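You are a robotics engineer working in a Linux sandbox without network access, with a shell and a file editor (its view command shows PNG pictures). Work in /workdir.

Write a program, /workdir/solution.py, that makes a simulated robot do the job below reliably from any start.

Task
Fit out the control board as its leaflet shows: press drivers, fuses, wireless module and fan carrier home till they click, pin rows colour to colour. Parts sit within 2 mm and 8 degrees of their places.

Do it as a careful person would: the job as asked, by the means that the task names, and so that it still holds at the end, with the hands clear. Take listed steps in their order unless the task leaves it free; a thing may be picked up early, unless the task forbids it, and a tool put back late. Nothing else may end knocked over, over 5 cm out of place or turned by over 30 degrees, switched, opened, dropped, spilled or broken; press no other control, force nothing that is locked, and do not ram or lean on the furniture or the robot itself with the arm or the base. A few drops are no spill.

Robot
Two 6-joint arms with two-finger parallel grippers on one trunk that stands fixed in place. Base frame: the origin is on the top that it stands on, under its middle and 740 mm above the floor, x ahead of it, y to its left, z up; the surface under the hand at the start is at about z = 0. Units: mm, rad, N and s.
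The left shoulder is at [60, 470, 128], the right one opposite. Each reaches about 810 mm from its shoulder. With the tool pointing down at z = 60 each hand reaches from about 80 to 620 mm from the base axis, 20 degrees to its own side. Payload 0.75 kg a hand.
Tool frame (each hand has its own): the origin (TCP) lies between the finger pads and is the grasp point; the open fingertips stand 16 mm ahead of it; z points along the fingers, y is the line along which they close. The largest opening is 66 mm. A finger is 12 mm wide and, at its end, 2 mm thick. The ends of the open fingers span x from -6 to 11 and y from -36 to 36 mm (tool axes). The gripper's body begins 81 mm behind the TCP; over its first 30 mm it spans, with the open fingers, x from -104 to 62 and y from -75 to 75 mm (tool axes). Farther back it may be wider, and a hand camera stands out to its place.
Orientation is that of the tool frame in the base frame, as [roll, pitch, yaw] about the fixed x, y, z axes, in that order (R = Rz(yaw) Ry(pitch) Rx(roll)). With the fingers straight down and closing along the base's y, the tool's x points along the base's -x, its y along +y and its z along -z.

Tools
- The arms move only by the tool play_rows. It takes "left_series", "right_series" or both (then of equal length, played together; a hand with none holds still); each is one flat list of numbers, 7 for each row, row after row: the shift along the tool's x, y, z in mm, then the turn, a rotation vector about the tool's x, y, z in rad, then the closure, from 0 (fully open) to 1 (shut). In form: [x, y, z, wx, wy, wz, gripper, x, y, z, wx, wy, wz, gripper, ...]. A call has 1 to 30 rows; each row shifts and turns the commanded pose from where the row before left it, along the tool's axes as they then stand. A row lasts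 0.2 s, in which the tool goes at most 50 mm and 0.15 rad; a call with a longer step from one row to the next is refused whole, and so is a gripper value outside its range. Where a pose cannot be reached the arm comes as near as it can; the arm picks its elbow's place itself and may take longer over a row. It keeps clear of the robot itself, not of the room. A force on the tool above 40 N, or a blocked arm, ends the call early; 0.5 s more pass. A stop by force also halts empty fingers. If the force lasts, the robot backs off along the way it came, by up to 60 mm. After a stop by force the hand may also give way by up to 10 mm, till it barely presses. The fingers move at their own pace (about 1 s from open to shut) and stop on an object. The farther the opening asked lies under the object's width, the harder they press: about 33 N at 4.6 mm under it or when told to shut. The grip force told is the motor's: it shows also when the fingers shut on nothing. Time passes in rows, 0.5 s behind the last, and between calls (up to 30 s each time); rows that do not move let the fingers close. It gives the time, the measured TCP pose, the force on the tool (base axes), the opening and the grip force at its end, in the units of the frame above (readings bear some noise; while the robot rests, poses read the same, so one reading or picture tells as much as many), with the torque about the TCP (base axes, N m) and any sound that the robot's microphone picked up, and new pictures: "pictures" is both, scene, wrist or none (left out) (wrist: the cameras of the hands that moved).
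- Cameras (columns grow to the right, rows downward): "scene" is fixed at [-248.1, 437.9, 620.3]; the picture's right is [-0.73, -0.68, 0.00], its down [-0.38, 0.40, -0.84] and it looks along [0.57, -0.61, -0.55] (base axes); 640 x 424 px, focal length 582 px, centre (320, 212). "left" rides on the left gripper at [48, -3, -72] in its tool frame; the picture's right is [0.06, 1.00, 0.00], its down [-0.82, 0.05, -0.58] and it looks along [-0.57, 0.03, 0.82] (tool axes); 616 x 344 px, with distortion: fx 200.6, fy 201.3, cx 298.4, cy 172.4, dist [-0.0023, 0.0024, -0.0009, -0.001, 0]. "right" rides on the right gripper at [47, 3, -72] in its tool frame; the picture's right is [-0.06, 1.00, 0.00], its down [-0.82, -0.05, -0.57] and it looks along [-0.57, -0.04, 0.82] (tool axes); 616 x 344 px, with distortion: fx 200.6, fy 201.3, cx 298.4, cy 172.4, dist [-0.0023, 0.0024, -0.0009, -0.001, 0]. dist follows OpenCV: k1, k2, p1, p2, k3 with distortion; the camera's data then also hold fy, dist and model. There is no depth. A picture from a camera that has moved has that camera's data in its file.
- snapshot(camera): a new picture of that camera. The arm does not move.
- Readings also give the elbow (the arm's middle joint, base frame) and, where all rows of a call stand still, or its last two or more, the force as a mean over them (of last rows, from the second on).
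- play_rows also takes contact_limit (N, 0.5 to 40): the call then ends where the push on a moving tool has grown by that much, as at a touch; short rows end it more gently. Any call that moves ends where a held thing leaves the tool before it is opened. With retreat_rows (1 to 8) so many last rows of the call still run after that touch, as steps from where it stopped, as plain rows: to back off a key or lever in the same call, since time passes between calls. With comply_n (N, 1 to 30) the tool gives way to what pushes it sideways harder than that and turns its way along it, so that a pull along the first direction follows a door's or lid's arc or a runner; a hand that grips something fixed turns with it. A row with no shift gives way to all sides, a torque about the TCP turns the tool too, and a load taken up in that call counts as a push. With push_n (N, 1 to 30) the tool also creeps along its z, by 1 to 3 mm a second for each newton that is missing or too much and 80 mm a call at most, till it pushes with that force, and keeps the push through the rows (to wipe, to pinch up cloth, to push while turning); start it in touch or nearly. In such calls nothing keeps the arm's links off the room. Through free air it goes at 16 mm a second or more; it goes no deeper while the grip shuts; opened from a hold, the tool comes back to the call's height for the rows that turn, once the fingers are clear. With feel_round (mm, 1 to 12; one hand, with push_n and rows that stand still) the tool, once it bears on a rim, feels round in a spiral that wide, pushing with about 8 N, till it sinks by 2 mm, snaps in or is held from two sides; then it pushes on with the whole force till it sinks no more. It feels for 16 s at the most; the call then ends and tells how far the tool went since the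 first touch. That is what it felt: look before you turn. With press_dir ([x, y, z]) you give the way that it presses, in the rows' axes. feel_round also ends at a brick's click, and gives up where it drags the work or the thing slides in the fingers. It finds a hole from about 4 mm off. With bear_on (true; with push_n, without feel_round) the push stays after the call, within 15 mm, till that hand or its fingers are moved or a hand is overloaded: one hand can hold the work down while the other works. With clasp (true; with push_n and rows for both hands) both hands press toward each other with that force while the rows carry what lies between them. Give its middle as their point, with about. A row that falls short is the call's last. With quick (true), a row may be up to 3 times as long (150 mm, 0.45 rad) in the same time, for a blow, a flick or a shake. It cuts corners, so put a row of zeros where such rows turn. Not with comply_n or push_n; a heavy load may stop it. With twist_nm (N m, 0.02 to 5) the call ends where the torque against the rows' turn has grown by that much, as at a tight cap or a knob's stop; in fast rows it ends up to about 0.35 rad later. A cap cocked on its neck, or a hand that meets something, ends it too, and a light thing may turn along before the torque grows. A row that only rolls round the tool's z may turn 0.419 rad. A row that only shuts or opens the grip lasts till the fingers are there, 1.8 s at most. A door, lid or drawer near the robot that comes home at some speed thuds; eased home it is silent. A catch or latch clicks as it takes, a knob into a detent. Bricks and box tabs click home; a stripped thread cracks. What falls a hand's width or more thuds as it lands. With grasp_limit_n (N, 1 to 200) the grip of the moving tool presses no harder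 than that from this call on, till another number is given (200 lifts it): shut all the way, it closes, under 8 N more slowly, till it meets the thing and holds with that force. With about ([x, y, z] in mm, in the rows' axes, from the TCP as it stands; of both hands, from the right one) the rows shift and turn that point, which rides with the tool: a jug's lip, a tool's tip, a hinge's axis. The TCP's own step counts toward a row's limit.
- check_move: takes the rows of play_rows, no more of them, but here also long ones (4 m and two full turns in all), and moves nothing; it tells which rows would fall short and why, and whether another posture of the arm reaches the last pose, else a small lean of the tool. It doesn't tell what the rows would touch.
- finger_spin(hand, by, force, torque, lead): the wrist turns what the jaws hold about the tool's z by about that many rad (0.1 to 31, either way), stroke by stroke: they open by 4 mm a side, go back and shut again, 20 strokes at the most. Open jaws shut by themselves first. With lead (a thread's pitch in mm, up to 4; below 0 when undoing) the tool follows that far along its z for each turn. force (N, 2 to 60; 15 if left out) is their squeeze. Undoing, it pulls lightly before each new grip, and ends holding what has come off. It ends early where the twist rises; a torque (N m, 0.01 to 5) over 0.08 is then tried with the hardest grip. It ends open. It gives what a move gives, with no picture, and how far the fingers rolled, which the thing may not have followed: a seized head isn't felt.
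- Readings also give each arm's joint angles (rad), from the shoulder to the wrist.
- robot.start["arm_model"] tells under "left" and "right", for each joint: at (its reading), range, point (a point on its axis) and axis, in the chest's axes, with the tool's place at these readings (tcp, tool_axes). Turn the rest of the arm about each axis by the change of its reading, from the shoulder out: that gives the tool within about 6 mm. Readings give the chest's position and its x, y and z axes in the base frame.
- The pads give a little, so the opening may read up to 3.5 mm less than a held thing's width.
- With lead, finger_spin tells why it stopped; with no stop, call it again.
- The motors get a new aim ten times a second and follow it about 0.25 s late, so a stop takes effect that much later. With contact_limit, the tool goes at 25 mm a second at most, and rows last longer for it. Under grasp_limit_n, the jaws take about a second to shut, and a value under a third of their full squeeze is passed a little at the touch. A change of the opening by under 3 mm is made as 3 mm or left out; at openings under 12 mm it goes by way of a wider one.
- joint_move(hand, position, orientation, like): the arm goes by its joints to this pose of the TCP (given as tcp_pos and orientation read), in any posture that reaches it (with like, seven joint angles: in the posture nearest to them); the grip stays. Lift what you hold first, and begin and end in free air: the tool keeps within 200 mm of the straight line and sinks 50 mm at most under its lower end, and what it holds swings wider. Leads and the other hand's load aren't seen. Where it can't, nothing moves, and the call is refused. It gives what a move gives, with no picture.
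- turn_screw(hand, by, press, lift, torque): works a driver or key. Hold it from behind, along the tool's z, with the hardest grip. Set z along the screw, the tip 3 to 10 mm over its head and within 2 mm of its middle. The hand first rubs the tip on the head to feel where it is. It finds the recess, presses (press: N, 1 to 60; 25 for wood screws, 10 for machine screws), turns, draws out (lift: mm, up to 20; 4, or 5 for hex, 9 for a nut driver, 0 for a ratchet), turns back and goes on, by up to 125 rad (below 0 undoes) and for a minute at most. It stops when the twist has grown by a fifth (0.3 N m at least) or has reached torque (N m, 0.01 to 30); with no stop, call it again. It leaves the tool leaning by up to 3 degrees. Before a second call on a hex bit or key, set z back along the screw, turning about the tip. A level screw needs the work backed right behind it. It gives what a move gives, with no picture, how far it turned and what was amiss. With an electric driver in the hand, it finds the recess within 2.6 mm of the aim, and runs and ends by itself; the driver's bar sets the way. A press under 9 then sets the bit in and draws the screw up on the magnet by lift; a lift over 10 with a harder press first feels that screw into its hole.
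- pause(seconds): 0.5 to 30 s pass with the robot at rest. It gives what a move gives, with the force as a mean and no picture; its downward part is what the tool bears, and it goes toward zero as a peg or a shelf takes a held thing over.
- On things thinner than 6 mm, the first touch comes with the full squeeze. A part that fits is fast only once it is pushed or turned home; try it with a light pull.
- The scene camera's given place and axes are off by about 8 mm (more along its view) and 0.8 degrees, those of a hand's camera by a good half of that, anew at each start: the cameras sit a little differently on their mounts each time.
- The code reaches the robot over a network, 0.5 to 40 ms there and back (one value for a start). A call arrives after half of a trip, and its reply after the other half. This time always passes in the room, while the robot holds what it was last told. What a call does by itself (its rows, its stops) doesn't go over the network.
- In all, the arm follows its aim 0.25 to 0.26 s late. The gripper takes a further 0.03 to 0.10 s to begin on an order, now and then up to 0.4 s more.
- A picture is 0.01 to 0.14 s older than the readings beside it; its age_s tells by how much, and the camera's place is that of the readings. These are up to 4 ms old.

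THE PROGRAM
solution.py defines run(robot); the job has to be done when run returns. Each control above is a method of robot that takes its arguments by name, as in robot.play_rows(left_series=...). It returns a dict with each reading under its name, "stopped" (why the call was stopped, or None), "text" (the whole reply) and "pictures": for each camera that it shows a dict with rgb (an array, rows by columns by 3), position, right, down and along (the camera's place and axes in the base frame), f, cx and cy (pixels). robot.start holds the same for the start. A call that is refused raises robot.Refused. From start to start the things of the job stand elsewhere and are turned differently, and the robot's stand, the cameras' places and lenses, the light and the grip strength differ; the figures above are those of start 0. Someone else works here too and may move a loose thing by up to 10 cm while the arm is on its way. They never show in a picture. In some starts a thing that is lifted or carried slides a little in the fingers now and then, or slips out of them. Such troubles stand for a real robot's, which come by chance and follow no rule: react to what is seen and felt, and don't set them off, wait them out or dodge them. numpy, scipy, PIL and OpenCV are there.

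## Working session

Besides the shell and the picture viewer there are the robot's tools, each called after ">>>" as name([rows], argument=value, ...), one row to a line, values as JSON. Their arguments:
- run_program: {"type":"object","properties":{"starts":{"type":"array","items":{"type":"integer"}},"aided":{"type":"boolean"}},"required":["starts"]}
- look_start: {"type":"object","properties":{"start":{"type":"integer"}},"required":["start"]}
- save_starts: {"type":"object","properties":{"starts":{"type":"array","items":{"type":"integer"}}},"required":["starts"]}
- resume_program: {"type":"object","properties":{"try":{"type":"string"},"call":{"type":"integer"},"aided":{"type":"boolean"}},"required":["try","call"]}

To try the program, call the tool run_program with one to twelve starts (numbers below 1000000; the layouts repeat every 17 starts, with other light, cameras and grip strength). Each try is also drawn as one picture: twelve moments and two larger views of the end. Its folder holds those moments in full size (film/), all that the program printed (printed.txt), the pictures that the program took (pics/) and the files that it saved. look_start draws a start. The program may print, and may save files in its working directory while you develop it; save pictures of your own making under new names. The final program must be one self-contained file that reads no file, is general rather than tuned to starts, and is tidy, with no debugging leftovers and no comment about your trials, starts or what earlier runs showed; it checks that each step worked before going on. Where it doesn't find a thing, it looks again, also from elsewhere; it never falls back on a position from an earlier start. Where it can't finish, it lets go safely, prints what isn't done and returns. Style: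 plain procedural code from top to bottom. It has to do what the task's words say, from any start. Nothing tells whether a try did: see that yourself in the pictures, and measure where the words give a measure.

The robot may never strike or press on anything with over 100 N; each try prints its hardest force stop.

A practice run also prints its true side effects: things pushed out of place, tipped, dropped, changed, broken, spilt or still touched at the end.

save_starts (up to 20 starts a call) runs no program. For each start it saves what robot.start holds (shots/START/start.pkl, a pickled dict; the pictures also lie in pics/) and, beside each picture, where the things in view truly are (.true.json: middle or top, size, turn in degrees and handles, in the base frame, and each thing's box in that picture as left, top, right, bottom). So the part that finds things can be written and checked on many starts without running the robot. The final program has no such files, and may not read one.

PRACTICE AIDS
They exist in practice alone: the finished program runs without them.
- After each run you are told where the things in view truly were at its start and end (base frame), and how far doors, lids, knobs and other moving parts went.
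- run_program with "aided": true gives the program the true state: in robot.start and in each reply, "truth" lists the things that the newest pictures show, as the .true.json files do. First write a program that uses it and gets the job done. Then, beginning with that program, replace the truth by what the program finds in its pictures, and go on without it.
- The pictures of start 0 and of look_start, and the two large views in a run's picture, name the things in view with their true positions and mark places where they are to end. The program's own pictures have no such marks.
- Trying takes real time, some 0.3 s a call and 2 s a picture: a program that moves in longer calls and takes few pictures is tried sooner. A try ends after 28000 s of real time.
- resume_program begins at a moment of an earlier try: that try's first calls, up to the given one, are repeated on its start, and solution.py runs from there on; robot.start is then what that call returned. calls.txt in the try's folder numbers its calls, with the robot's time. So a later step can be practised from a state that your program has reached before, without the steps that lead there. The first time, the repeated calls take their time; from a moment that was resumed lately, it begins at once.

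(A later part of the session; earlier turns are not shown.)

```bash
cd /workdir; cat src/h_work.py
```

```text
# ---------------------------------------------------------------- picking up

HALF_TURN = pose(turn('z', 180))
SYMMETRIC = ('red', 'yellow', 'carrier')


def places_for(name):
    """The poses on the board in which this part is right."""
    place = shift(*JOBS[name][1:])
    return [place, place @ HALF_TURN] if JOBS[name][0] in SYMMETRIC else [place]


def seating_cost(name, grip):
    """How awkward it is for the right hand to put the part in its place with this grip."""
    reach = max(joint_room('right', things['board']['pose'] @ place @ grip['tool']) for place in places_for(name))
    return 20 * max(0.3 - reach, 0) if reach > 0.03 else np.inf


def relocate(name, views):
    """Find the loose thing again in these close pictures."""
    thing, point = things[name], middle_of(name)
    if thing['kind'] == 'carrier':
        T, (_, quality) = follow_carrier(views, thing['pose'], others(name))
    else:
        clues, ground = clues_around(views, point, 36, others(name)), ground_map()
        guesses = first_guesses(clues, thing['kind'], point, ground, 8)[0]
        T, (_, quality) = locate(views, clues, thing['kind'], guesses, ground, thing['pose'])
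    print('   relocate', name, np.round(between(thing['pose'], T) * [1, 1, 1, 57, 57, 57], 1), round(quality, 2))  # DEBUG
    if quality < 0.1:
        del things[name]
        raise Setback('the %s is not where it was' % name)
    thing.update(pose=T, quality=quality)


def best_grip(hand, name, uses, T=None, near=None):
    """The least awkward grip for one of these uses, or None; near is a tool pose to stay close to."""
    T, maps, best = things[name]['pose'] if T is None else T, obstacles([name]), dict(total=np.inf)
    T = shift(0, 0, np.clip(-hover(models[JOBS[name][0]], T[None], ground_map())[0], 0, 3)) @ T
    for grip in sorted(grips_on(JOBS[name][0], T), key=lambda each: each['cost']):
        for spare in (5, 2.5):
            if grip['use'] in uses and grip['cost'] < best['total']:
                total = grip_cost(hand, grip, T, maps, spare)
                total += 0 if near is None else apart(near, T @ grip['tool'])[1] / 25
                if uses == ['pass']:
                    total += 1.5 * (grip['tool'][2, 0] < -0.5)
                if uses == ['seat']:
                    total += seating_cost(name, grip)
                best = min(best, dict(grip, spare=spare, total=total), key=lambda each: each['total'])
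    return best if best['total'] < np.inf else None


def squared(held, grip):
    """This pose in the hand with the gripped faces flat on the fingers."""
    closing, middle = held[:3, grip['axis']], apply(held, grip['middle'])
    square = Rotation.align_vectors([[0, np.sign(closing[1]), 0]], [closing])[0].as_matrix()
    return pose(square, middle * [1, 0, 1]) @ shift(*-middle) @ held


def close_on(hand, name, grip, T):
    """Shut the fingers on a thing at T; tells whether they hold it as meant, and else backs off."""
    set_gap(hand, 0)
    gap = arms[hand]['gap']
    print('   gap', hand, arms[hand]['gap'], grip['width'], arms[hand]['squeeze'], arms[hand]['force'])  # DEBUG
    if (2.5 if grip['use'] == 'move' else max(grip['width'] - 4, 2.5)) < gap < grip['width'] + 1.5:
        arms[hand]['holds'] = dict(grip, name=name, kind=JOBS[name][0], width=min(grip['width'], gap + 2),
                                   pose=squared(inv(tool_at(hand)) @ T, grip))
    else:
        set_gap(hand, max(grip['width'], gap) + 8)
        glide(hand, backed(tool_at(hand), 45))
    return bool(arms[hand]['holds'])


def load_pose(hand):
    return tool_at(hand) @ arms[hand]['holds']['pose']


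def slid(view, model, T, frame, leeway, swings):
    """The pose in this picture of a thing that was at T and may have slid, or swung so far, between the fingers."""
    clues, poses = clues_around([view], apply(T, model['middle']), model['radius'] + 18, list(things)), []
    for angle in swings:
        steps = np.array(list(itertools.product(spaced(11, 1.4), [0], spaced(11, 1.4), [0], [angle], [0])))
        tried = varied(T, model['middle'], frame, steps)
        scores = rate(clues, model, tried, 0.7, 2)
        best = tried[(scores - 0.015 * abs(scores.max()) * np.hypot(steps[:, 0], steps[:, 2])).argmax()]
        poses.append(refine([view], model, best, leeway, frame, best if angle else T))
    poses.append(refine([view], model, T, leeway, frame))
    return poses[(mismatch(view, model, poses) * [1.3 if apart(T, U)[1] > 6 else 1 for U in poses]).argmin()]


def merit_both_ways(view, model, T):
    clues = clues_around([view], apply(T, model['middle']), model['radius'] + 12, list(things))
    return rate(clues, model, np.array([T, T @ HALF_TURN]))


def see_load(hand, own, side=None):
    """Measure how the thing sits in the hand and which way round it is, by the hand's own camera and the other."""
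    load, tool = arms[hand]['holds'], tool_at(hand)
    model, T, frame = models[load['kind']], tool @ squared(load['pose'], load), tool[:3, :3]
    swings = spaced(5, 225 / model['radius'])
    if side:
        found = slid(side, model, T, frame, (3, 0.4, 3, 1, 5, 1), swings)
        back = (apply(T, model['middle']) - apply(found, model['middle'])) / 2 * (apart(T, found)[1] < 8)
        T = slid(own, model, shift(*back) @ found, frame, (1, 0.4, 1.5, 1, 1, 1), [0])
        seen = merit_both_ways(side, model, found) + merit_both_ways(own, model, T)
    else:
        T = slid(own, model, T, frame, (1.2, 0.4, 1.2, 1, 3, 1), swings)
        seen = merit_both_ways(own, model, T)
    new = inv(tool_at(hand)) @ T  # DEBUG
    D = new @ inv(load['pose'])  # DEBUG
    print('   load', hand, np.round(apply(new, model['middle']) - apply(load['pose'], model['middle']), 1), np.round(np.degrees(rotvec(D[:3, :3])), 1), 'own %.0f flipped %+.0f' % (seen[0], seen[1] - seen[0]), 'gap', arms[hand]['gap'])  # DEBUG
    link['seen'] = 0, seen[0], seen[1]  # DEBUG
    load['pose'] = inv(tool) @ (T @ HALF_TURN if seen[1] > seen[0] + 20 and load['kind'] not in SYMMETRIC else T)


def look_across(hand, name, tool):
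    """A picture of the thing from beside the line of sight that the hand has at this pose."""
    point = middle_of(name)
    away = (tool @ arms[hand]['mount'])[:3, 3] - point
    sides = [(np.degrees(np.arctan2(away[1], away[0])) + angle, elevation)
             for elevation in (50, 65) for angle in (90, -90, 60, -60, 120, -120)]
    return look_closely(hand, point, 130, sides, 1) or look_closely(hand, point, 170, sides, 1)


def pick(hand, name, grip, uses):
    """Come down on the thing in stages, looking at it anew from each, and lift it.

    Tells whether it did; from close by there may prove to be no grip for these uses."""
    def elsewhere(distance):
        return (np.array(apart(backed(things[name]['pose'] @ grip['tool'], distance), tool_at(hand))) > [4, 6]).any()

    park(OTHER[hand])
    open_to(hand, max(grip['width'] + 10, 40))
    views = [] if JOBS[name][0] == 'carrier' else look_across(hand, name, things[name]['pose'] @ grip['tool'])
    for distance in (65, 28, 28):
        if len(views) < 2 or elsewhere(distance):
            T = things[name]['pose'] @ grip['tool']
            print('   grip', hand, grip['use'], grip['axis'], round(grip['total'], 1), grip['spare'], T[:3, 2].round(2), T[:3, 3].round())  # DEBUG
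            open_to(hand, grip['width'] + 2 * grip['spare'])
            views.append(view_from(travel(hand, backed(T, distance), pictures='wrist'), hand))
            relocate(name, views)
            grip = best_grip(hand, name, uses, near=tool_at(hand))
            if not grip:
                return False
    T = things[name]['pose'] @ grip['tool']
    open_to(hand, grip['width'] + 2 * grip['spare'])
    if elsewhere(28):
        travel(hand, backed(T, 25))
    settle(hand, T)
    print('   at', between(T, tool_at(hand)).round(2), arms[hand]['force'])  # DEBUG
    if apart(tool_at(hand), T)[0] > 5.5:
        glide(hand, backed(tool_at(hand), 45))
        raise Setback('the fingers meet something')
    if not close_on(hand, name, grip, things[name]['pose']):
        raise Setback('the grip missed')
    del things[name]
    glide(hand, shift(0, 0, 45) @ tool_at(hand))
    return True


def release(hand):
    """Open the fingers and draw them back; returns a picture from there."""
    arms[hand]['holds'] = None
    set_gap(hand, arms[hand]['gap'] + 9)
    return view_from(glide(hand, backed(tool_at(hand), 35), pictures='wrist'), hand)


# ---------------------------------------------------------------- setting down within reach

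def free_spots(radius, hands, near):
    """Places on the bare table that these hands reach, the roomiest and nearest first."""
    room = cv2.distanceTransform((obstacles()[0] < 1).astype(np.uint8), cv2.DIST_L2, 3) * CELL
    spots = np.array(list(itertools.product(np.arange(130, 500, 15), np.arange(-540, 400, 15), [0.0])))
    cost = np.maximum(radius - on_map(room, spots), 0) + np.linalg.norm(spots[:, :2] - near, axis=1) / 15
    for hand in hands:
        cost += np.maximum(np.abs(np.hypot(spots[:, 0] - 60, spots[:, 1] - 470 * SIDE[hand]) - 400) - 150, 0)
    return spots[np.argsort(cost)]


def plan_setting_down(hand):
    """A resting pose for the load from which it is easily taken further, and the tool's pose for that."""
    load, maps, plans = arms[hand]['holds'], obstacles(), []
    model, fingers = models[load['kind']], finger_points(load['width'] + 8)
    rest = min(model['rests'], key=lambda R: (load['pose'][:3, :3] @ R[2])[2])
    large = load['kind'] == 'carrier'
    spots = free_spots(110, {hand, 'right'}, (320, -400)) if large else free_spots(45, SIDE, (230, 0))
    for spot in spots[:120:10]:
        for T in spread_out(model, [rest], spot[:1], spot[1:2], np.arange(0, 360, 30)):
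            tool = T @ inv(load['pose'])
            tool[2, 3] += max(0.5 - apply(tool, fingers)[:, 2].min(), 0)
            if (min(joint_room(hand, tool), joint_room(hand, shift(0, 0, 40) @ tool)) > 0.1
                    and room_for(hand, [tool], maps)[0] > -1 and headroom(tool[None], BODY, maps[2])[0] > 5):
                grip = best_grip('right', load['name'], ['seat'], T) or best_grip('left', load['name'], ['pass'], T)
                plans.append(((grip['total'] if grip else 50) + apart(tool, tool_at(hand))[1] / 200, T, tool))
        if plans and min(plan[0] for plan in plans) < 6:
            break
    if not plans:
        raise Setback('no place to set it down')
    return min(plans, key=lambda each: each[0])[1:]


def set_down(hand):
    load = arms[hand]['holds']
    T, tool = plan_setting_down(hand)
    print('   set down', hand, T[:3, 3].round(), tool[:3, 2].round(2))  # DEBUG
    park(OTHER[hand])
    travel(hand, shift(0, 0, 35) @ tool)
    settle(hand, tool, 1.5)
    things[load['name']] = dict(kind=load['kind'], pose=T)
    relocate(load['name'], [release(hand)])


def easiest_pick(name):
    """Cost and hand of the least awkward grip of any use."""
    return min(((best_grip(hand, name, ANY_USE) or dict(total=np.inf))['total'], hand) for hand in SIDE)


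def shift_aside(name):
    cost, hand = easiest_pick(name)
    if cost == np.inf:
        raise Setback('no way to grip the %s' % name)
    if pick(hand, name, best_grip(hand, name, ANY_USE), ANY_USE):
        set_down(hand)


def neighbours(kind, T, distance):
    """The loose things that come this near, seen from above, to a part at T; the nearest first."""
    own, gaps = apply(T, models[kind]['points'][::8])[:, None, :2], {}
    for name in loose():
        if things[name]['pose'] is not T:
            gaps[name] = np.linalg.norm(own - apply(things[name]['pose'], model_of(name)['points'][::8])[:, :2], axis=2).min()
    return sorted((name for name in gaps if gaps[name] < distance), key=gaps.get)


# ---------------------------------------------------------------- from hand to hand

def plan_meeting(pairs):
    """The best of these pairs of tool poses on a part (cost, left, right), and the part's pose for it."""
    maps, plans, spot = obstacles(), [], free_spots(40, SIDE, (230, 0))[0]
    for (number, (extra, left, right)), height in itertools.product(enumerate(pairs), (60, 130, 200)):
        for cost, T in meetings(left, right, spot + height * UP):
            room = headroom(np.array([T @ left, T @ right]), BODY, maps[2]).min()
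            if room > 10 and extra < np.inf:
                plans.append((extra + cost + max(25 - room, 0) / 15 + height / 60, number, T))
    if not plans:
        raise Setback('the hands cannot meet')
    return min(plans, key=lambda each: each[0])[1:]


def offer():
    """Hold the left hand's load out to the right one; returns the grip with which that is to take it."""
    load = arms['left']['holds']
    grips = [grip for grip in grips_on(load['kind']) if grip['axis'] != load['axis']]
    for _ in range(2):
        planned = load['pose']
        number, T = plan_meeting([(seating_cost(load['name'], grip), inv(planned), grip['tool']) for grip in grips])
        see_load('left', view_from(travel('left', T @ inv(planned), pictures='wrist'), 'left'))
        if apart(planned, load['pose'])[1] < 10:
            break
    return grips[number]


def see_offered(view, T):
    """The left hand's load as the right camera sees it, near T; its distance is taken from the arms."""
    model = models[arms['left']['holds']['kind']]
    middle, camera = apply(T, model['middle']), camera_of(view)
    frame = axes(middle - camera[:3, 3], camera[:3, 0])
    clues = clues_around([view], middle, model['radius'] + 18, list(things))
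    T = climb(clues, model, T, [3, 3, 0, 0, 0, 0], [1.5, 1.5, 1.5, 0, 0], frame)
    return refine([view], model, T, (3, 3, 0.7, 1.5, 1.5, 1.5), frame, load_pose('left'))


def hand_over():
    name, grip = arms['left']['holds']['name'], offer()
    for short in (0, 2.5):
        T = load_pose('left')
        open_to('right', grip['width'] + 12)
        for move, distance in ((travel, 50), (glide, 18)):
            T = see_offered(view_from(move('right', backed(T @ grip['tool'], distance), pictures='wrist'), 'right'), T)
        print('   offered', (inv(tool_at('right')) @ T)[:3, 3] - (inv(tool_at('right')) @ load_pose('left'))[:3, 3])  # DEBUG
        settle('right', backed(T @ grip['tool'], short))
        if close_on('right', name, grip, T):
            side = release('left')
            see_load('right', snap('right'), side)
            return park('left')
        see_load('left', snap('left'))
    raise Setback('the right hand cannot take it over')


def inspect():
    """Show the right hand's load to the left camera, from the side."""
    load = arms['right']['holds']
    if load['kind'] == 'carrier':
        return
    right, middle = inv(load['pose']), models[load['kind']]['middle']
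    sides = [backed(pose(axes(sign * right[:3, 1], -sign * right[:3, 0]), middle) @ inv(TIP), 35) for sign in (1, -1)]
    number, T = plan_meeting([(0, left, right) for left in sides])
    travel('right', T @ right)
    open_to('left', 50)
    side = view_from(travel('left', load_pose('right') @ sides[number], pictures='wrist'), 'left')
    see_load('right', snap('right'), side)
    park('left')


def fetch(name):
    """Get the part into the right hand, held from its top."""
    for _ in range(5):
        direct, passed = best_grip('right', name, ['seat']), best_grip('left', name, ['pass'])
        least = easiest_pick(name)[0]
        near = [other for other in neighbours(JOBS[name][0], things[name]['pose'], 40) if easiest_pick(other)[0] < least - 8]
        if near:
            shift_aside(near[0])
        elif direct and direct['total'] < least + 8:
            if pick('right', name, direct, ['seat']):
                return inspect()
        elif passed and passed['total'] < least + 8:
            if pick('left', name, passed, ['pass']):
                return hand_over()
        else:
            shift_aside(name)
    raise Setback('it cannot be taken from its top')


# ---------------------------------------------------------------- pressing home

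def see_board(view):
    """The board's pose as this picture of the right hand shows it."""
    mask, load = clear_of(view, [name for name in things if name in JOBS]), arms['right']['holds']
    for corners in corners_of(models[load['kind']]['boxes'] + np.r_[[-1.5] * 3, [1.5] * 3, 0]):
        fill_hull(mask, view['K'], apply(inv(arms['right']['mount']) @ load['pose'], corners))
    T = refine([view], models['board'], things['board']['pose'], (1.5, 1.5, 1.5, 0.2, 0.2, 0.3), masks=[mask])
    print('   board', (between(things['board']['pose'], T) * [1, 1, 1, 57, 57, 57]).round(2))  # DEBUG
    return T


def has_slid(view):
    """Whether the right hand's own camera sees its load elsewhere than it was measured."""
    load = arms['right']['holds']
    measured, middle = load['pose'], shift(*models[load['kind']]['middle'])
    see_load('right', view)
    seen, load['pose'] = load['pose'], measured
    return (np.array(apart(measured @ middle, seen @ middle)) > [2.2, 6]).any()


def line_up(name, twist, wary):
    """Bring the pins just over their holes, turned by twist; returns the part's place as the right hand sees it.

    If wary, it returns None where the part has slid in the fingers on the way."""
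    load, board, model = arms['right']['holds'], things['board']['pose'], models[JOBS[name][0]]
    place = max(places_for(name), key=lambda each: joint_room('right', board @ each @ inv(load['pose'])))

    def over(height):
        return board @ place @ pose(turn('z', twist), (model['pins'] + height) * UP) @ inv(load['pose'])

    for move, height in ((travel, 28), (glide, 10)):
        tips = apply(inv(load['pose']), finger_corners(0, 1)[0])[:, 2].min()
        if joint_room('right', over(0)) < 0 or over(0)[2, 2] > -0.8 or tips < -0.9:
            raise Setback('it sits badly in the fingers')
        view = view_from(move('right', over(height), pictures='wrist'), 'right')
        if load['kind'] == 'carrier':
            see_load('right', view)
        elif wary and has_slid(view):
            print('   SLID')  # DEBUG
            return None
        else:
            board = see_board(view)
    sink('right', over(0), model['radius'] + 15)
    return board @ place


def push(force, rows, **options):
    """Push down; where that does not stop by itself, a last touch takes the strain out of the arm."""
    reply = stay('right', rows, push_n=force, press_dir=(-tool_at('right')[2, :3]).tolist(), **options)
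    print('   push', force, [l[-20:] for l in reply['text'].split('\n') if 'went' in l], arms['right']['force'], arms['right']['gap'])  # DEBUG
    if not reply['stopped']:
        play('right', [backward('right', shift(0, 0, -6) @ arms['right']['aim'])], contact_limit=0.5)
        print('   eased', arms['right']['force'])  # DEBUG


def plug_in(name, goal):
    """Feel for the holes and push; tells whether it clicked."""
    kind, clicks = JOBS[name][0], link['clicks']
    print('   over', (between(goal, load_pose('right')) * [1, 1, 1, 57, 57, 57]).round(2))  # DEBUG
    try:
        push(20, 5, feel_round=3)
        print('   now', (between(goal, load_pose('right')) * [1, 1, 1, 57, 57, 57]).round(2))  # DEBUG
        off = between(goal, load_pose('right'))
        if link['clicks'] == clicks and off[2] < models[kind]['pins'] - 2.5 and np.hypot(*off[:2]) < 2.2:
            push(25, 20)
            print('   now', (between(goal, load_pose('right')) * [1, 1, 1, 57, 57, 57]).round(2))  # DEBUG
    except Setback:
        if link['clicks'] == clicks:
            things[name] = dict(kind=kind, pose=shift(0, 0, 4) @ goal)
            raise
    return link['clicks'] > clicks


def press_home(name):
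    for attempt, twist in enumerate((0, 0, 0, 0.7, -0.7)):
        if attempt:
            inspect()
        goal = line_up(name, twist, wary=attempt % 2 == 0)
        if goal is not None and plug_in(name, goal):
            things[name] = dict(kind=JOBS[name][0], pose=goal, seated=True)
            return release('right')
        glide('right', shift(0, 0, 30) @ tool_at('right'))
    raise Setback('it does not go in')


# ---------------------------------------------------------------- the job

def let_go():
    """Set down what the hands hold and take them out of the way."""
    for hand in sorted(arms, key=lambda each: bool(arms[each]['holds'])):
        try:
            if room_for(hand, [tool_at(hand)], obstacles())[0] < 10:
                glide(hand, shift(0, 0, 35) @ tool_at(hand))
            if arms[hand]['holds']:
                set_down(hand)
            park(hand)
        except MISHAPS as mishap:
            print('%s hand: %s' % (hand, mishap))


def fit(name):
    """Put one part in its place, of equal ones the handiest."""
    kind = JOBS[name][0]
    if not loose(kind):
        raise Setback('it is not to be seen')
    handiest = min(loose(kind), key=lambda each: easiest_pick(each)[0])
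    swapped = {name: handiest, handiest: name}
    things.update({swapped[each]: things.pop(each) for each in swapped if each in things})
    for other in neighbours(kind, things['board']['pose'] @ places_for(name)[0], 25):
        if other != name:
            shift_aside(other)
    fetch(name)
    press_home(name)


def keep_at(name):
    """Try to fit this part till it is home; after a setback, look round again for whatever is missing."""
    kind = JOBS[name][0]
    for attempt in range(8):
        link['hook'](name, attempt)  # DEBUG
        try:
            if attempt > 1 or not loose(kind) or attempt and any(other not in things for other in JOBS):
                search(kind, 20 * max(attempt - 1, 0))
            fit(name)
        except MISHAPS as mishap:
            print('%s: %s' % (name, mishap))
            import traceback; isinstance(mishap, Setback) or print(traceback.format_exc())  # DEBUG
            let_go()
        if things.get(name, {}).get('seated'):
            return
    raise Setback('giving up on the %s' % name)


def run(robot):
    begin(robot)
    build_models()
    try:
        survey()
        for name in JOBS:
            keep_at(name)
    except MISHAPS as mishap:
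        print(mishap)
        import traceback; isinstance(mishap, Setback) or print(traceback.format_exc())  # DEBUG
    let_go()
    left = [name for name in JOBS if not things.get(name, {}).get('seated')]
    print('not done: ' + ', '.join(left) if left else 'all parts are home')
```

```bash
cd /workdir; cat src/b_models.py src/g_survey.py
```

```text
# ---------------------------------------------------------------- what the things look like

(TABLE, ORANGE, GREEN, RED, BLACK, WHITE, YELLOW, PINK, BLUE, GOLD, NAVY, STEEL, BRASS, ANY) = range(14)

# Colour against that of the table, least and most brightness of a face, spread of the hue.
COLOURS = np.array([
    [1.00, 1.00, 1.00, 0.45, 1.20, 0.035], [1.58, 0.78, 0.36, 0.28, 1.40, 0.11],
    [0.38, 0.62, 0.44, 0.40, 2.00, 0.12], [1.45, 0.42, 0.41, 0.22, 1.60, 0.14],
    [0.43, 0.39, 0.38, 0.20, 1.45, 0.09], [1.85, 1.72, 1.58, 0.33, 1.40, 0.05],
    [1.62, 1.25, 0.33, 0.35, 1.40, 0.10], [1.50, 0.95, 1.05, 0.25, 1.40, 0.08],
    [0.27, 0.56, 1.06, 0.30, 1.80, 0.13], [1.25, 0.86, 0.17, 0.30, 1.80, 0.12],
    [0.35, 0.41, 0.66, 0.35, 1.50, 0.10], [1.15, 1.09, 1.05, 0.45, 2.00, 0.05],
    [1.00, 0.84, 0.60, 0.30, 1.90, 0.12]])

# The leaflet's order: each part's kind and the place of its underside on the board.
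SOCKET_TOP = 20.7
JOBS = {'driver X': ('blue', 17.6, 51, SOCKET_TOP), 'driver Y': ('blue', 17.6, 17, SOCKET_TOP),
        'driver Z': ('blue', 17.6, -17, SOCKET_TOP), 'driver E': ('gold', 17.6, -51, SOCKET_TOP),
        '10 A fuse': ('red', -27.3, 52.05, 20.55), '20 A fuse': ('yellow', -27.3, 16, 20.55),
        'wireless module': ('module', -26.3, -46.1, SOCKET_TOP), 'fan carrier': ('carrier', 17.55, 0, 16.5)}


def blocks(colour, xs, ys, length, width, z0, z1):
    """A group of equal boxes, one at each x and y."""
    return [[x - length / 2, y - width / 2, z0, x + length / 2, y + width / 2, z1, colour]
            for x in np.atleast_1d(xs) for y in np.atleast_1d(ys)]


def spaced(count, pitch):
    return (np.arange(count) - (count - 1) / 2) * pitch


def both(a):
    return np.array([-a, a])


def header(colour, x, ys, length, width, pins, rows):
    """Sockets with a coloured and a black row of holes."""
    ys = np.atleast_1d(ys)
    return [blocks(colour, x, ys + width / 4, length, width / 2, 11.9, SOCKET_TOP),
            blocks(BLACK, x, ys - width / 4, length, width / 2, 11.9, SOCKET_TOP),
            blocks(BLACK, x + spaced(pins, 2.54), ys + rows / 2, 2.0, 2.0, SOCKET_TOP, SOCKET_TOP + 0.02)]


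def board_shape():
    groups = [blocks(ORANGE, -0.8, 0, 111.4, 188.4, 0, 3.7), blocks(GREEN, 0, 0, 100.4, 144.2, 10.3, 11.9),
              blocks(BLACK, 0, 0, 97.4, 141.2, 3.7, 10.3), blocks(WHITE, 42.6, spaced(4, 34), 6.3, 13.3, 11.9, 19.1),
              blocks(BLACK, -24.5, -15, 13.8, 13.8, 11.9, 13.8)]
    groups += header(RED, 17.6, spaced(4, 34), 24.6, 19.4, 8, 12.7) + header(WHITE, -26.3, -46.1, 29.7, 24.5, 10, 17.8)
    for colour, y in ((RED, 52.05), (YELLOW, 16.0)):
        groups += [blocks(colour, -27.3, y, 10.1, 23.1, 11.9, 20.55),
                   blocks(BLACK, -27.3, y + both(4.6), 1.8, 5.95, 20.55, 20.57)]
    for y in both(1):
        groups += [blocks(ORANGE, 17.6, 83.9 * y, 48.2, 16, 3.7, 16.5), blocks(ORANGE, 0, 104.5 * y, 23.8, 23.8, 0, 3.7),
                   blocks(BLACK, 17.55 + both(14), 84 * y, 5.75, 5.75, 16.5, 16.52)]
    return groups


def tray_shape():
    ys = spaced(4, 45)
    return ([blocks(BLACK, 0.1, 0, 93.6, 171.4, 0, 5)] + [blocks(PINK, 26, y, 34, 30, 5, 14) for y in ys]
            + [blocks(PINK, -26, y, 34, 30, 5, 14) for y in ys[1:]]
            + [blocks(BLACK, 26, np.add.outer(ys, both(6.35)).ravel(), 20.9, 2.6, 14, 14.02),
               blocks(BLACK, -26, ys[1] + both(8.9), 25.9, 2.6, 14, 14.02),
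               blocks(BLACK, -26, np.add.outer(ys[2:], both(4.6)).ravel(), 2.4, 6.6, 14, 14.02)])


def driver_shape(sink, plate):
    return [blocks(RED, 0, 6.35, 20.3, 2.5, 0, 2.35), blocks(BLACK, 0, -6.35, 20.3, 2.5, 0, 2.35),
            blocks(plate, 0, 0, 20.3, 15.3, 2.35, 3.95), blocks(BLACK, 0, 0, 9, 9, 3.95, 5.05),
            blocks(sink, 0, 0, 14.9, 11.2, 5.05, 16.9), blocks(sink, 0, spaced(4, 2.25), 14.94, 1.4, 6.9, 16.92),
            blocks(BRASS, spaced(8, 2.54), both(6.35), 1.1, 1.1, -6, 0)]


def module_shape():
    return [blocks(WHITE, 0, 8.9, 25.4, 2.3, 0, 2.8), blocks(BLACK, 0, -8.9, 25.4, 2.3, 0, 2.8),
            blocks(NAVY, 0, 0, 25.4, 20.2, 2.8, 4.4), blocks(WHITE, 0, 8.9, 25.4, 2.35, 4.4, 4.95),
            blocks(BLACK, 0, -8.9, 25.4, 2.35, 4.4, 4.95), blocks(STEEL, -3.2, 0, 16, 13.6, 4.4, 8.35),
            blocks(STEEL, 9.1, 0, 5.5, 14, 4.4, 4.45), blocks(BRASS, spaced(10, 2.54), both(8.9), 0.7, 0.7, -6, 0)]


def fuse_shape(colour):
    return [blocks(colour, 0, 0, 4.85, 19, 0, 12.15), blocks(STEEL, 0, both(4.6), 1.1, 5.4, -6.3, 0)]


def carrier_shape():
    return [blocks(WHITE, 0, 0, 43.8, 180, 26, 30), blocks(WHITE, 0, both(84.1), 43, 11.8, 0, 26),
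            blocks(BLACK, 0, 0, 39.8, 39.8, 30, 39.6), blocks(WHITE, both(14), both(84), 4.6, 4.6, -8, 0)]


def extruder_shape():
    return [blocks(ANY, 0, 0, 84, 164, 0, 80), blocks(ANY, 0, 0, 40, 120, 80, 106)]


def nuts_shape():
    """The extruder's cover nuts, by which it is found, over a point of its foot."""
    return [blocks(YELLOW, 0, both(45), 19, 19, 90, 104), blocks(STEEL, 0, 0, 1, 1, 0, 1)]


def leaflet_shape():
    """A sheet that leans back on its stand, as a flight of steps."""
    return [[[0.5 * z, -210, z, 190, 210, z + 12, ANY] for z in range(0, 264, 12)]]
# ---------------------------------------------------------------- looking round

# Camera places for the first look: x, y, and the side and steepness from which the camera looks.
LOOKS = {'left': [(200, 100, 180, 75), (300, 220, 90, 75), (300, 300, 30, 75), (400, 160, 0, 90), (350, -20, 0, 90)],
         'right': [(200, -40, 180, 90), (300, -330, 180, 75), (300, -220, 130, 75), (300, -220, 90, 75), (400, -160, 0, 90)]}
BOARD_SIDES = [(180, 50), (270, 60), (90, 80), (225, 80), (135, 65), (315, 70), (180, 80)]
TRAY_SIDES = [(180, 50), (90, 60), (0, 80), (135, 80), (45, 70), (225, 70), (180, 80)]


def look_from(hand, T):
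    """A list with the picture from T; empty if the hand does not get there."""
    try:
        park(OTHER[hand])
        return [view_from(travel(hand, T, pictures='wrist'), hand)]
    except Setback:
        return []


def look_round(stray=0):
    """Pictures of the whole table, from places up to stray mm beside the usual ones."""
    views = []
    for hand in SIDE:
        open_to(hand, 66)
        for x, y, azimuth, elevation in LOOKS[hand]:
            dx, dy, dz, da = link['random'].uniform(-stray, stray, 4)
            T = looking_at(hand, (x + dx, y + dy, 250 - abs(dz)), 0, azimuth + da / 2, elevation)
            if joint_room(hand, T) < 0.05 or room_for(hand, [T], obstacles())[0] < 25:
                T = looking_at(hand, (x, y, 250), 0, azimuth, elevation)
            views += look_from(hand, T)
    return views


def look_closely(hand, point, distance, sides, count):
    """Pictures of point from the first of these sides that the hand can get to."""
    views, maps = [], obstacles()
    for azimuth, elevation in sides:
        T = looking_at(hand, point, distance, azimuth, elevation, 15)
        if len(views) < count and joint_room(hand, T) > 0.1 and room_for(hand, [T], maps)[0] > 20:
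            views += look_from(hand, T)
    return views


def look_at_fixtures():
    return (look_closely('right', things['board']['pose'][:3, 3], 180, BOARD_SIDES, 4)
            + look_closely('left', things['tray']['pose'][:3, 3], 180, TRAY_SIDES, 4))


def sightings_in(views):
    found = []
    for view, name in itertools.product(views, ('board', 'tray')):
        model, T, mask = models[name], things[name]['pose'], unhidden(view)
        if sighting(view, name, T, mask):
            clues = rough_clues([view])
            T = refine([view], model, climb(clues, model, T, [12, 12, 8, 2, 2, 4], [3, 3, 2, 2, 1.1, 1.1, 1.1, 0]))
            if merit(clues, model, T)[1] > 0.3:
                found.append(sighting(view, name, T, mask))
    return [seen for seen in found if seen]


def find_loose_things(views):
    """Find anew all that is not yet seated."""
    wanted = [name for name in JOBS if not things.get(name, {}).get('seated')]
    for name in wanted:
        things.pop(name, None)
    if 'fan carrier' in wanted:
        find_carrier(views)
    find_parts(views, [name for name in wanted if name != 'fan carrier'])


def survey():
    """Calibrate the arms on board and tray, and find everything."""
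    views = look_round()
    for hand in SIDE:
        own = [view for view in views if view['hand'] == hand]
        calibrate_mount(hand, own)
        arms[hand]['table'] = table_colour(own)
    clues = rough_clues(views)
    for name in ('board', 'tray'):
        things[name] = dict(kind=name, pose=find_large(clues, name, np.arange(150, 470, 20), np.arange(-340, 300, 20),
                                                      np.arange(-60, 61, 15)))
    del clues
    sightings = sightings_in(views)
    calibrate_arms(sightings)
    find_surroundings(views)
    map_clutter(views)
    close = look_at_fixtures()
    calibrate_arms(sightings + sightings_in(close))
    find_loose_things(views + close)


def loose(kind=None):
    """Names of the parts, of one kind or of all, that lie about."""
    return [name for name in JOBS if name in things and not things[name].get('seated') and kind in (None, JOBS[name][0])]


def search(kind, stray):
    """Look round again, and ever more closely till a part of this kind is found."""
    views = look_round(stray)
    find_loose_things(views)
    if not loose(kind):
        views += look_at_fixtures()
        find_loose_things(views)
    if not loose(kind):
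        for point in odd_spots(views, 6):
            sides = [(azimuth, 65) for azimuth in link['random'].permutation(np.arange(0, 360, 30))]
            views += look_closely('left' if point[1] > 0 else 'right', point, 140, sides, 1)
        find_loose_things(views)
```

```bash
cd /workdir; cat src/c_see.py src/e_find.py
```

```text
# ---------------------------------------------------------------- models

CORNERS = np.array(list(itertools.product((0, 1), repeat=3)))
DIRECTIONS = np.array([heading(137.508 * i, np.degrees(np.arcsin((i + 0.5) / 40 - 1))) for i in range(80)])
models = {}


def corners_of(boxes):
    return boxes[:, None, :3] * (1 - CORNERS) + boxes[:, None, 3:6] * CORNERS


def surface_points(boxes, count):
    """Evenly spread points on the boxes: place, normal and colour."""
    sizes = boxes[:, 3:6] - boxes[:, :3]
    areas = sizes.prod(1)[:, None] / sizes
    counts = np.diff(np.round(np.r_[0, np.cumsum(np.repeat(areas, 2))] * count / areas.sum() / 2))
    rows = []
    for (box, k, side), n in zip(itertools.product(boxes, range(3), (0, 1)), counts.astype(int)):
        i = np.arange(n) + 0.5
        part = np.roll(np.c_[np.full(n, side), i / max(n, 1), (i * 0.618034) % 1], k, axis=1)
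        normal = np.eye(3)[k] * (2 * side - 1)
        rows.append(np.c_[box[:3] + part * (box[3:6] - box[:3]) + 0.005 * normal,
                          np.tile(np.r_[normal, box[6]], (n, 1))])
    return np.vstack(rows), 2 * areas.sum() / count


def box_model(groups):
    boxes = np.array([box for group in groups for box in group], float)
    group = np.repeat(np.arange(len(groups)), [len(g) for g in groups])
    low, high = boxes[:, :3].min(0), boxes[:, 3:6].max(0)
    return dict(boxes=boxes, group=np.r_[0, (3 * group[:, None] + [1, 2, 3]).ravel()],
                middle=(low + high) / 2, radius=np.linalg.norm(high - low) / 2, pins=-low[2])


def build_model(groups, count, **facts):
    """Boxes, and surface points with the directions from which each is seen."""
    model = dict(box_model(groups), **facts)
    boxes = model['boxes']
    corners = corners_of(boxes).reshape(-1, 3)
    model['hull'] = corners[np.unique((corners @ DIRECTIONS.T).argmax(0))]
    points, area = surface_points(boxes, count)
    seen = []
    for d in DIRECTIONS + 1e-4:
        a, b = (boxes[:, :3] - points[:, None, :3]) / d, (boxes[:, 3:6] - points[:, None, :3]) / d
        enter, leave = np.minimum(a, b).max(2), np.maximum(a, b).min(2)
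        seen.append(~((enter < leave) & (leave > 0)).any(1) | (points[:, 3:6] @ d < 0))
    keep = (np.array(seen) & (DIRECTIONS @ points[:, 3:6].T > 0)).any(0)
    model.update(points=points[keep, :3].astype(np.float32), normals=points[keep, 3:6].astype(np.float32),
                 colours=points[keep, 6].astype(int), seen=np.array(seen, np.float32)[:, keep] * area)
    return model


def build_models():
    """All kinds of things; rests are the ways in which a loose one may lie, each with its odds."""
    def tumbled(side, end, odds):
        return dict(rests=[turn('x', a) for a in (0, side, -side, 180)] + [turn('y', a) for a in both(end)], odds=odds)

    driver = tumbled(101, 102, [0.97, 1, 1, 0.97, 0.9, 0.9])
    fuse = dict(rests=[turn('y', 90), turn('y', -90), turn('x', 90), turn('x', -90), turn('x', 180), np.eye(3)],
                odds=[1, 1, 0.9, 0.9, 0.9, 0.85])
    models.update(board=build_model(board_shape(), 3000), tray=build_model(tray_shape(), 3000),
                  blue=build_model(driver_shape(BLUE, WHITE), 1100, **driver),
                  gold=build_model(driver_shape(GOLD, BLACK), 1100, **driver),
                  module=build_model(module_shape(), 1100, **tumbled(88, 88, [1, 0.9, 0.9, 0.95, 0.85, 0.85])),
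                  red=build_model(fuse_shape(RED), 500, **fuse), yellow=build_model(fuse_shape(YELLOW), 500, **fuse),
                  carrier=build_model(carrier_shape(), 1200, rests=[np.eye(3)]),
                  extruder=build_model(extruder_shape(), 100), nuts=build_model(nuts_shape(), 2400),
                  leaflet=build_model(leaflet_shape(), 14000))


def window(view, model, T, pad):
    """The part of the picture that the model covers at T (camera frame)."""
    uv = pixels(view['K'], apply(T, corners_of(model['boxes']).reshape(-1, 3)))
    size = view['rgb'].shape[1::-1]
    return np.r_[np.clip(uv.min(0) - pad, 0, size), np.clip(uv.max(0) + pad + 1, 0, size)].astype(int)


def rays(view, win, fine):
    K = view['K']
    u, v = (win[k] - 0.5 + (np.arange((win[k + 2] - win[k]) * fine) + 0.5) / fine for k in (0, 1))
    x, y = np.meshgrid((u - K[0, 2]) / K[0, 0], (v - K[1, 2]) / K[1, 1])
    return np.dstack([x, y, np.ones_like(x)]).astype(np.float32)


def render(view, model, T, win, fine):
    """Face numbers (0 for none) and depths of the model at T (camera frame)."""
    boxes = model['boxes']
    inverse = [1 / (c + np.float32(1e-9))
               for c in cv2.split(cv2.transform(rays(view, win, fine), T[:3, :3].T.astype(np.float32)))]
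    corners = apply(T, corners_of(boxes))
    uv = (pixels(view['K'], corners) - win[:2] + 0.5) * fine
    low, high = np.maximum(uv.min(1) - 1, 0).astype(int), np.maximum(uv.max(1) + 2, 0).astype(int)
    sides = (boxes[:, :6] - np.tile(inv(T)[:3, 3], 2)).astype(np.float32)
    face, depth = np.zeros(inverse[0].shape, np.int32), np.full(inverse[0].shape, 1e4, np.float32)
    for i in np.nonzero(corners[..., 2].min(1) > 3)[0]:
        part = np.s_[low[i, 1]:high[i, 1], low[i, 0]:high[i, 0]]
        a, b = ([sides[i, k + j] * inverse[k][part] for k in range(3)] for j in (0, 3))
        enter = [np.minimum(a[k], b[k]) for k in range(3)]
        near = np.maximum(np.maximum(enter[0], enter[1]), enter[2])
        far = np.minimum(np.minimum(np.maximum(a[0], b[0]), np.maximum(a[1], b[1])), np.maximum(a[2], b[2]))
        hit = (near < far) & (near < depth[part])
        np.copyto(depth[part], near, where=hit)
        np.copyto(face[part], 3 * i + np.where(near == enter[2], 3, 1 + (near == enter[1])), where=hit,
                  casting='unsafe')
    return face, depth


def blur(image, sigma):
    return cv2.GaussianBlur(image, (0, 0), sigma) if sigma > 0 else image


# ---------------------------------------------------------------- colours

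def hue_and_light(rgb):
    logs = np.log(rgb + np.float32(0.06))
    return (np.stack([logs[..., 0] - logs[..., 2], logs[..., 1] - (logs[..., 0] + logs[..., 2]) / 2], -1),
            np.log(rgb.mean(-1) + np.float32(0.06)))


def table_colour(views):
    """The most common colour of the table top in these pictures."""
    samples = []
    for view in views:
        C = camera_of(view)
        d = rays(view, whole(view), 1)[::4, ::4] @ C[:3, :3].T
        P = C[:3, 3] + d * C[2, 3] / np.maximum(-d[..., 2:], 1e-3)
        samples.append(view['rgb'][::4, ::4][(unhidden(view)[::4, ::4] > 0) & (np.abs(P[..., 0] - 250) < 180)
                                             & (np.abs(P[..., 1]) < 400)])
    samples = np.vstack(samples).astype(np.float32)
    for _ in range(3):
        middle = np.median(samples, axis=0)
        samples = samples[np.linalg.norm(hue_and_light(samples / middle)[0], axis=1) < 0.1]
    return middle


def cut(image, win):
    return image[win[1]:win[3], win[0]:win[2]]


def lighting(view):
    """How brightly the table is lit around each pixel."""
    if 'light' not in view:
        rgb = view['rgb'][2::4, 2::4] / arms[view['hand']]['table']
        hue, light = hue_and_light(rgb)
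        table = (np.linalg.norm(hue, axis=2) < 0.05) & (np.abs(light + 0.05) < 0.55) & (unhidden(view)[2::4, 2::4] > 0)
        sums = np.dstack([table * rgb.mean(2), table]).astype(np.float32)
        sums = blur(sums, 5) + 0.1 * sums.mean((0, 1)) + 0.003
        view['light'] = sums[..., 0] / sums[..., 1]
    return cv2.resize(view['light'], view['rgb'].shape[1::-1])


def likeness(view, win):
    """How much each pixel looks like each of the colours, from 0 to 1."""
    rgb = blur(cut(view['rgb'], win).astype(np.float32), 0.5) / arms[view['hand']]['table']
    rgb /= cut(lighting(view), win)[..., None]
    hue, light = hue_and_light(rgb)
    u, v = cv2.split(hue)
    maps = []
    for row in COLOURS.astype(np.float32):
        own = hue_and_light(row[:3])[0]
        darkest, brightest = hue_and_light(row[3:5, None] * row[:3])[1]
        along = np.clip((u * own[0] + v * own[1]) / (own @ own), 0.6, 1.35) if own @ own > 0.16 else 1
        off = ((u - along * own[0]) ** 2 + (v - along * own[1]) ** 2) / row[5] ** 2
        off = 1 + (off + ((light - np.clip(light, darkest, brightest)) / 0.12) ** 2) / 6
        maps.append(1 / (off * off * off))
    return np.array(maps, np.float32)


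def whole(view):
    return np.r_[0, 0, view['rgb'].shape[1::-1]]


def halved(view):
    K = np.array([[0.5, 0, -0.25], [0, 0.5, -0.25], [0, 0, 1]]) @ view['K']
    return dict(view, rgb=cv2.resize(view['rgb'], None, fx=0.5, fy=0.5, interpolation=cv2.INTER_AREA), K=K)


def model_of(name):
    return models[things[name]['kind']]


def others(name):
    return [other for other in things if other != name]


def backdrop(view, win, known):
    """Colours of the known things, the table being all else."""
    colour, depth = np.full((win[3] - win[1], win[2] - win[0]), TABLE), np.float32(1e4)
    for name in known:
        face, near = render(view, model_of(name), inv(camera_of(view)) @ things[name]['pose'], win, 1)
        colour = np.where(near < depth, model_of(name)['boxes'][(face - 1) // 3, 6].astype(int), colour)
        depth = np.minimum(depth, near)
    return colour


def usualness(like, colour):
    """How well the colours that are expected, give or take two pixels, explain each pixel."""
    usual = (colour == ANY).astype(np.float32)
    for k in np.setdiff1d(colour, [ANY]):
        usual = np.maximum(usual, like[k] * cv2.dilate((colour == k).astype(np.uint8), np.ones((5, 5), np.uint8)))
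    return usual


def clue_from(view, win, known=()):
    """For each colour, how much better it explains each pixel than the known things do."""
    like = likeness(view, win)
    usual = usualness(like, backdrop(view, win, known))
    free = cut(unhidden(view), win).astype(np.float32)
    free[[0, -1]] = free[:, [0, -1]] = 0
    maps = (1 - usual) * (1.2 * like + 0.2 - 0.5 * like.max(0)) - 0.9 * usual * (1 - like)
    maps = np.vstack([[usual - 1], maps[1:], [1 - 4 * usual]]) * free
    K = view['K'] - np.c_[np.zeros((3, 2)), [win[0], win[1], 0]]
    return dict(K=K, to_camera=inv(camera_of(view)), free=free, maps=maps, soft=0, softened=maps)


def clues_around(views, point, radius, known):
    """Clues from those pictures that show this place."""
    clues, ball = [], dict(boxes=np.r_[[-radius] * 3, [radius] * 3][None])
    for view in views:
        middle = apply(inv(camera_of(view)), point)
        win = window(view, ball, shift(*middle), 0)
        if middle[2] > 30 and min(win[2:] - win[:2]) > 12:
            clues.append(clue_from(view, win, known))
    return clues
# ---------------------------------------------------------------- the table as a map

CELL, MAP_LOW, MAP_SHAPE = 2.0, np.array([-120.0, -680.0]), (420, 680)
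UNSEEN = 105.0      # height taken for what no picture shows to be lower


def height_map(names):
    """Height of the top of these things in each cell."""
    heights = np.zeros(MAP_SHAPE, np.float32)
    hulls = [corners for name in names for corners in apply(things[name]['pose'], corners_of(model_of(name)['boxes']))]
    for corners in sorted(hulls, key=lambda each: each[:, 2].max()):
        outline = cv2.convexHull(((corners[:, 1::-1] - MAP_LOW[::-1]) * 8 / CELL).astype(np.int32))
        cv2.fillConvexPoly(heights, outline, float(corners[:, 2].max()), shift=3)
    return heights


def on_map(grid, points):
    cells = np.clip(np.round((points[..., :2] - MAP_LOW) / CELL).astype(int), 0, np.array(MAP_SHAPE) - 1)
    return grid[cells[..., 0], cells[..., 1]]


def from_above(view, image, z):
    """An image of this view laid on the map at height z."""
    plane = np.array([[0, CELL, MAP_LOW[0]], [CELL, 0, MAP_LOW[1]], [0, 0, z], [0, 0, 1]])
    H = view['K'] @ inv(camera_of(view))[:3] @ plane
    depth = H[2, 0] * np.arange(MAP_SHAPE[1]) + H[2, 1] * np.arange(MAP_SHAPE[0])[:, None] + H[2, 2]
    laid = cv2.warpPerspective(image.astype(np.float32), H, MAP_SHAPE[::-1], flags=cv2.INTER_LINEAR | cv2.WARP_INVERSE_MAP)
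    return laid * (depth > 20)


def disc(radius):
    return cv2.getStructuringElement(cv2.MORPH_ELLIPSE, (2 * int(radius / CELL) + 1,) * 2)


def hover(model, poses, ground):
    """How far the model is above the ground at each pose."""
    points = np.vstack([model['points'][::5], model['hull']]) @ poses[:, :3, :3].transpose(0, 2, 1)
    points += poses[:, None, :3, 3]
    return (points[..., 2] - on_map(ground, points)).min(1)


def ground_map():
    """Heights on which a loose part may rest, a little inside the edges of board and tray."""
    return cv2.erode(height_map(['board', 'tray']), disc(2))


def map_clutter(views):
    """Heights of all that is neither table nor a known thing: no picture shows the table behind it."""
    levels = [60, 45, 30, 20, 12, 6]
    free = np.zeros((len(levels),) + MAP_SHAPE, bool)
    for view in views:
        known = clear_of(view, things) == 0
        plain = blur(np.maximum(likeness(view, whole(view))[TABLE], known), 1.0) * unhidden(view)
        free |= np.array([from_above(view, plain, z) > 0.6 for z in levels])
    heights = np.full(MAP_SHAPE, UNSEEN, np.float32)
    for z, seen in zip(levels, free):
        heights[seen] = z if z > levels[-1] else 0
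    link['clutter'] = cv2.morphologyEx(heights, cv2.MORPH_OPEN, disc(4))


# ---------------------------------------------------------------- finding the things

PARTS = ('blue', 'gold', 'red', 'yellow', 'module')


def merit(clues, model, T):
    """Sum of the clues for this pose, and their mean less what is left unexplained around it."""
    total, count = rate(clues, model, T[None], share=True)
    rims = [np.zeros(1)]
    for clue in clues:
        outside = np.ones(clue['free'].shape, np.uint8)
        fill_hull(outside, clue['K'], apply(clue['to_camera'] @ T, model['hull']))
        away = cv2.distanceTransform(outside, cv2.DIST_L2, 3)
        rims.append(clue['maps'][TABLE][(away > 2) & (away < 7) & (clue['free'] > 0)])
    return total[0], total[0] / (count[0] + 30) + 0.5 * min(np.concatenate(rims).mean() + 0.25, 0)


def middle_of(name):
    return apply(things[name]['pose'], model_of(name)['middle'])


def rough_clues(views, known=()):
    return [clue_from(view, whole(view), known) for view in map(halved, views)]


def find_large(clues, kind, xs, ys, yaws):
    """The best pose of a large thing that stands on the table."""
    model, poses = models[kind], spread_out(models[kind], [np.eye(3)], xs, ys, yaws)
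    poses = distinct(poses, rate(clues, model, poses, 3, 16), 3, 40, 45)
    poses = np.array([climb(clues, model, T, [10, 10, 0.1, 0.1, 0.1, 8], [3, 3, 1.5, 1.5, 1.5]) for T in poses])
    return poses[rate(clues, model, poses, 1.5).argmax()]


def find_surroundings(views):
    """The leaflets and the extruder, which the hands have to stay clear of."""
    for name in ('leaflet', 'second leaflet'):
        clues = rough_clues(views, things)
        T = find_large(clues, 'leaflet', np.arange(480, 800, 15), np.arange(-400, 600, 30), (-10, 0, 10))
        if merit(clues, models['leaflet'], T)[1] > 0.3:
            things[name] = dict(kind='leaflet', pose=T)
    T = find_large(clues, 'nuts', np.arange(180, 440, 8), np.arange(280, 560, 8), (0,))
    print('   nuts', T[:3, 3].round(), np.round(merit(clues, models['nuts'], T), 2))  # DEBUG
    if merit(clues, models['nuts'], T)[1] > 0.1:
        things['extruder'] = dict(kind='extruder', pose=shift(*T[:2, 3], 0))


def nearest_views(views, point, count):
    """The pictures that show this place largest, clear of the fingers."""
    def size(view):
        p = apply(inv(camera_of(view)), point)
        uv = (pixels(view['K'], p) + 12 * np.array([[1, 1], [1, -1], [-1, 1], [-1, -1]])).astype(np.float32)
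        return cv2.remap(unhidden(view), uv[None], None, cv2.INTER_NEAREST).mean() * (p[2] > 30) / (p @ p)

    sizes = np.array([size(view) for view in views])
    return [views[i] for i in np.argsort(sizes)[-count:] if sizes[i] > 0]


def oddness(views, z):
    """For each cell at height z, the share of the pictures in which table and known things fail to explain it."""
    odd, weights = np.zeros(MAP_SHAPE, np.float32), np.zeros(MAP_SHAPE, np.float32)
    for view in views:
        weight = unhidden(view) * (250 / np.linalg.norm(rays(view, whole(view), 1), axis=2) / camera_of(view)[2, 3]) ** 2
        strange = 1 - usualness(likeness(view, whole(view)), backdrop(view, whole(view), things))
        odd += from_above(view, strange * weight, z)
        weights += from_above(view, weight, z)
    return (odd + 0.03) / (weights + 0.06)


def find_carrier(views):
    """Look for a bar of the carrier's size that stands out at the height of its deck."""
    odd, best = blur(oddness(views, 31), 2.5), 0.35
    poses = spread_out(models['carrier'], [np.eye(3)], np.arange(60, 560, 10), np.arange(-560, 400, 10), np.arange(0, 180, 10))
    lines = [on_map(odd, np.c_[np.full(9, x), spaced(9, 20), np.zeros(9), np.ones(9)] @ poses.transpose(0, 2, 1)).mean(1)
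             for x in (-45, -10, 10, 45)]
    contrast = np.minimum(lines[1], lines[2]) - np.maximum(lines[0], lines[3])
    for start in distinct(poses, contrast, 5, 70, 180):
        near, clearness = nearest_views(views, start[:3, 3], 3), contrast[(poses == start).all((1, 2))].max()
        if near and clearness > 0.15:
            T, (_, quality) = follow_carrier(near, start, others('fan carrier'))
            print('   carrier', T[:2, 3].round(), round(clearness, 2), round(quality, 2))  # DEBUG
            if quality > 0.15 and quality + clearness > best:
                things['fan carrier'], best = dict(kind='carrier', pose=T), quality + clearness


def follow_carrier(views, T, known):
    model, clues = models['carrier'], clues_around(views, T[:3, 3], 120, known)
    T = refine(views, model, climb(clues, model, T, [5, 5, 5, 2, 2, 3], [3, 3, 1.5, 1.5, 1.5, 0]))
    return T, merit(clues, model, T)


def odds_of(model, poses):
    """A factor up to 1 for each pose, the lower the less it is like a way in which the part rests."""
    off = np.degrees(np.arccos(np.clip(poses[:, 2, :3] @ np.array(model['rests'])[:, 2].T, -1, 1)))
    return np.array(model['odds'])[off.argmin(1)] - 0.008 * np.minimum(off.min(1), 15)


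def first_guesses(clues, kind, point, ground, reach):
    """The best few resting poses near point, and the best one's score."""
    model = models[kind]
    steps = spaced(2 * int(reach / 4) + 1, 4.0)
    poses = spread_out(model, model['rests'], point[0] + steps, point[1] + steps, np.arange(0, 360, 20))
    poses[:, 2, 3] -= np.minimum(hover(model, poses, ground), 0)
    scores = rate(clues, model, poses, 1.5, 4) * odds_of(model, poses)
    return distinct(poses, scores, 6, 10, 35), scores.max()


def laid_down(model, T, ground):
    """The nearest pose in which the part rests on a level ground."""
    up = max((R[2] for R in model['rests']), key=lambda each: each @ T[2, :3])
    R = T[:3, :3] @ Rotation.align_vectors([T[2, :3]], [up])[0].as_matrix()
    T = pose(R, apply(T, model['middle']) - R @ model['middle'])
    return shift(0, 0, -hover(model, T[None], ground)[0]) @ T


def locate(views, clues, kind, guesses, ground, before=None):
    """The pose of a loose part, with its merit: from among these guesses or, rather, near where it was before."""
    def resting(poses):
        return -np.minimum((hover(model, poses, ground) / 0.8) ** 2, 25)

    def likely(poses):
        return resting(poses) / 2 + 100 * odds_of(model, poses)

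    model, known, found = models[kind], [] if before is None else [before], []
    poses = np.array([climb(clues, model, T, [2, 2, 1.5, 8, 8, 10], [1.5] * 3 + [0] * 3, trust=likely) for T in guesses])
    for T in distinct(poses, rate(clues, model, poses) * odds_of(model, poses), 3, 4, 20) + known:
        T = climb(clues, model, T, [1, 1, 1, 5, 5, 5], [0] * 5, trust=resting)
        level = climb(clues, model, laid_down(model, T, ground), [1.5, 1.5, 0, 0, 0, 4], [1.5, 0, 0, 0])
        found.append((refine(views, model, level, (8, 8, 0.7, 0.3, 0.3, 20)), 1.0))
        uneven = np.ptp(on_map(ground, apply(T, model['middle'] + 1.2 * (model['hull'] - model['middle'])))) > 1
        found.append((refine(views, model, T, ground=ground), 1.0 if uneven else 0.8))
    poses, odds = map(np.array, zip(*found))
    merits = np.array([merit(clues, model, T) for T in poses])
    odds *= odds_of(model, poses) + resting(poses) / 200
    odds += [0.04 * any(apart(T, U)[1] < 20 for U in known) for T in poses]
    best = (merits[:, 0] * odds).argmax()
    link['found'] = (poses, merits, odds)  # DEBUG
    return poses[best], merits[best]


def odd_spots(views, count):
    """Places where something of a part's size stands out from the table and the known things."""
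    low, high = (blur(odd ** 3, 2.5) - 1.4 * blur(odd ** 3, 9) for odd in (oddness(views, 9), oddness(views, 22)))
    hidden = (link['clutter'] == UNSEEN) | (height_map(things) > 60)
    bulky = cv2.morphologyEx(link['clutter'], cv2.MORPH_OPEN, disc(20)) > 0
    odd = np.maximum(low, 0.9 * high) * (blur(hidden.astype(np.float32), 14) < 0.25) * ~bulky
    cells = np.argwhere((odd == cv2.dilate(odd, disc(12))) & (odd > 0.03))
    cells = cells[np.argsort(-odd[tuple(cells.T)])[:count]]
    return np.c_[cells * CELL + MAP_LOW, np.where(low > 0.9 * high, 9.0, 20.0)[tuple(cells.T)]]


def find_parts(views, wanted):
    """Give each of these names a part of its kind that the pictures show."""
    known, ground, found = list(things), ground_map(), []
    map_clutter(views)
    for point in odd_spots(views, len(wanted) + 6):
        near = nearest_views(views, point, 3)
        clues = clues_around(near, point, 34, known)
        starts = {kind: first_guesses(clues, kind, point, ground, 5) for kind in PARTS}
        for kind in sorted(PARTS, key=lambda each: -starts[each][1])[:2]:
            if starts[kind][1] > 0:
                found.append((kind, *locate(near, clues, kind, starts[kind][0], ground)))
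    taken = []
    for kind, T, (total, quality) in sorted(found, key=lambda each: -each[2][0] * abs(each[2][1])):
        middle = apply(T, models[kind]['middle'])
        names = [name for name in wanted if name not in things and JOBS[name][0] == kind]
        if quality > 0.08 and all(np.linalg.norm(middle - other) > 12 for other in taken):
            taken.append(middle)
            things.update({name: dict(kind=kind, pose=T, quality=quality) for name in names[:1]})
    map_clutter(views)
```

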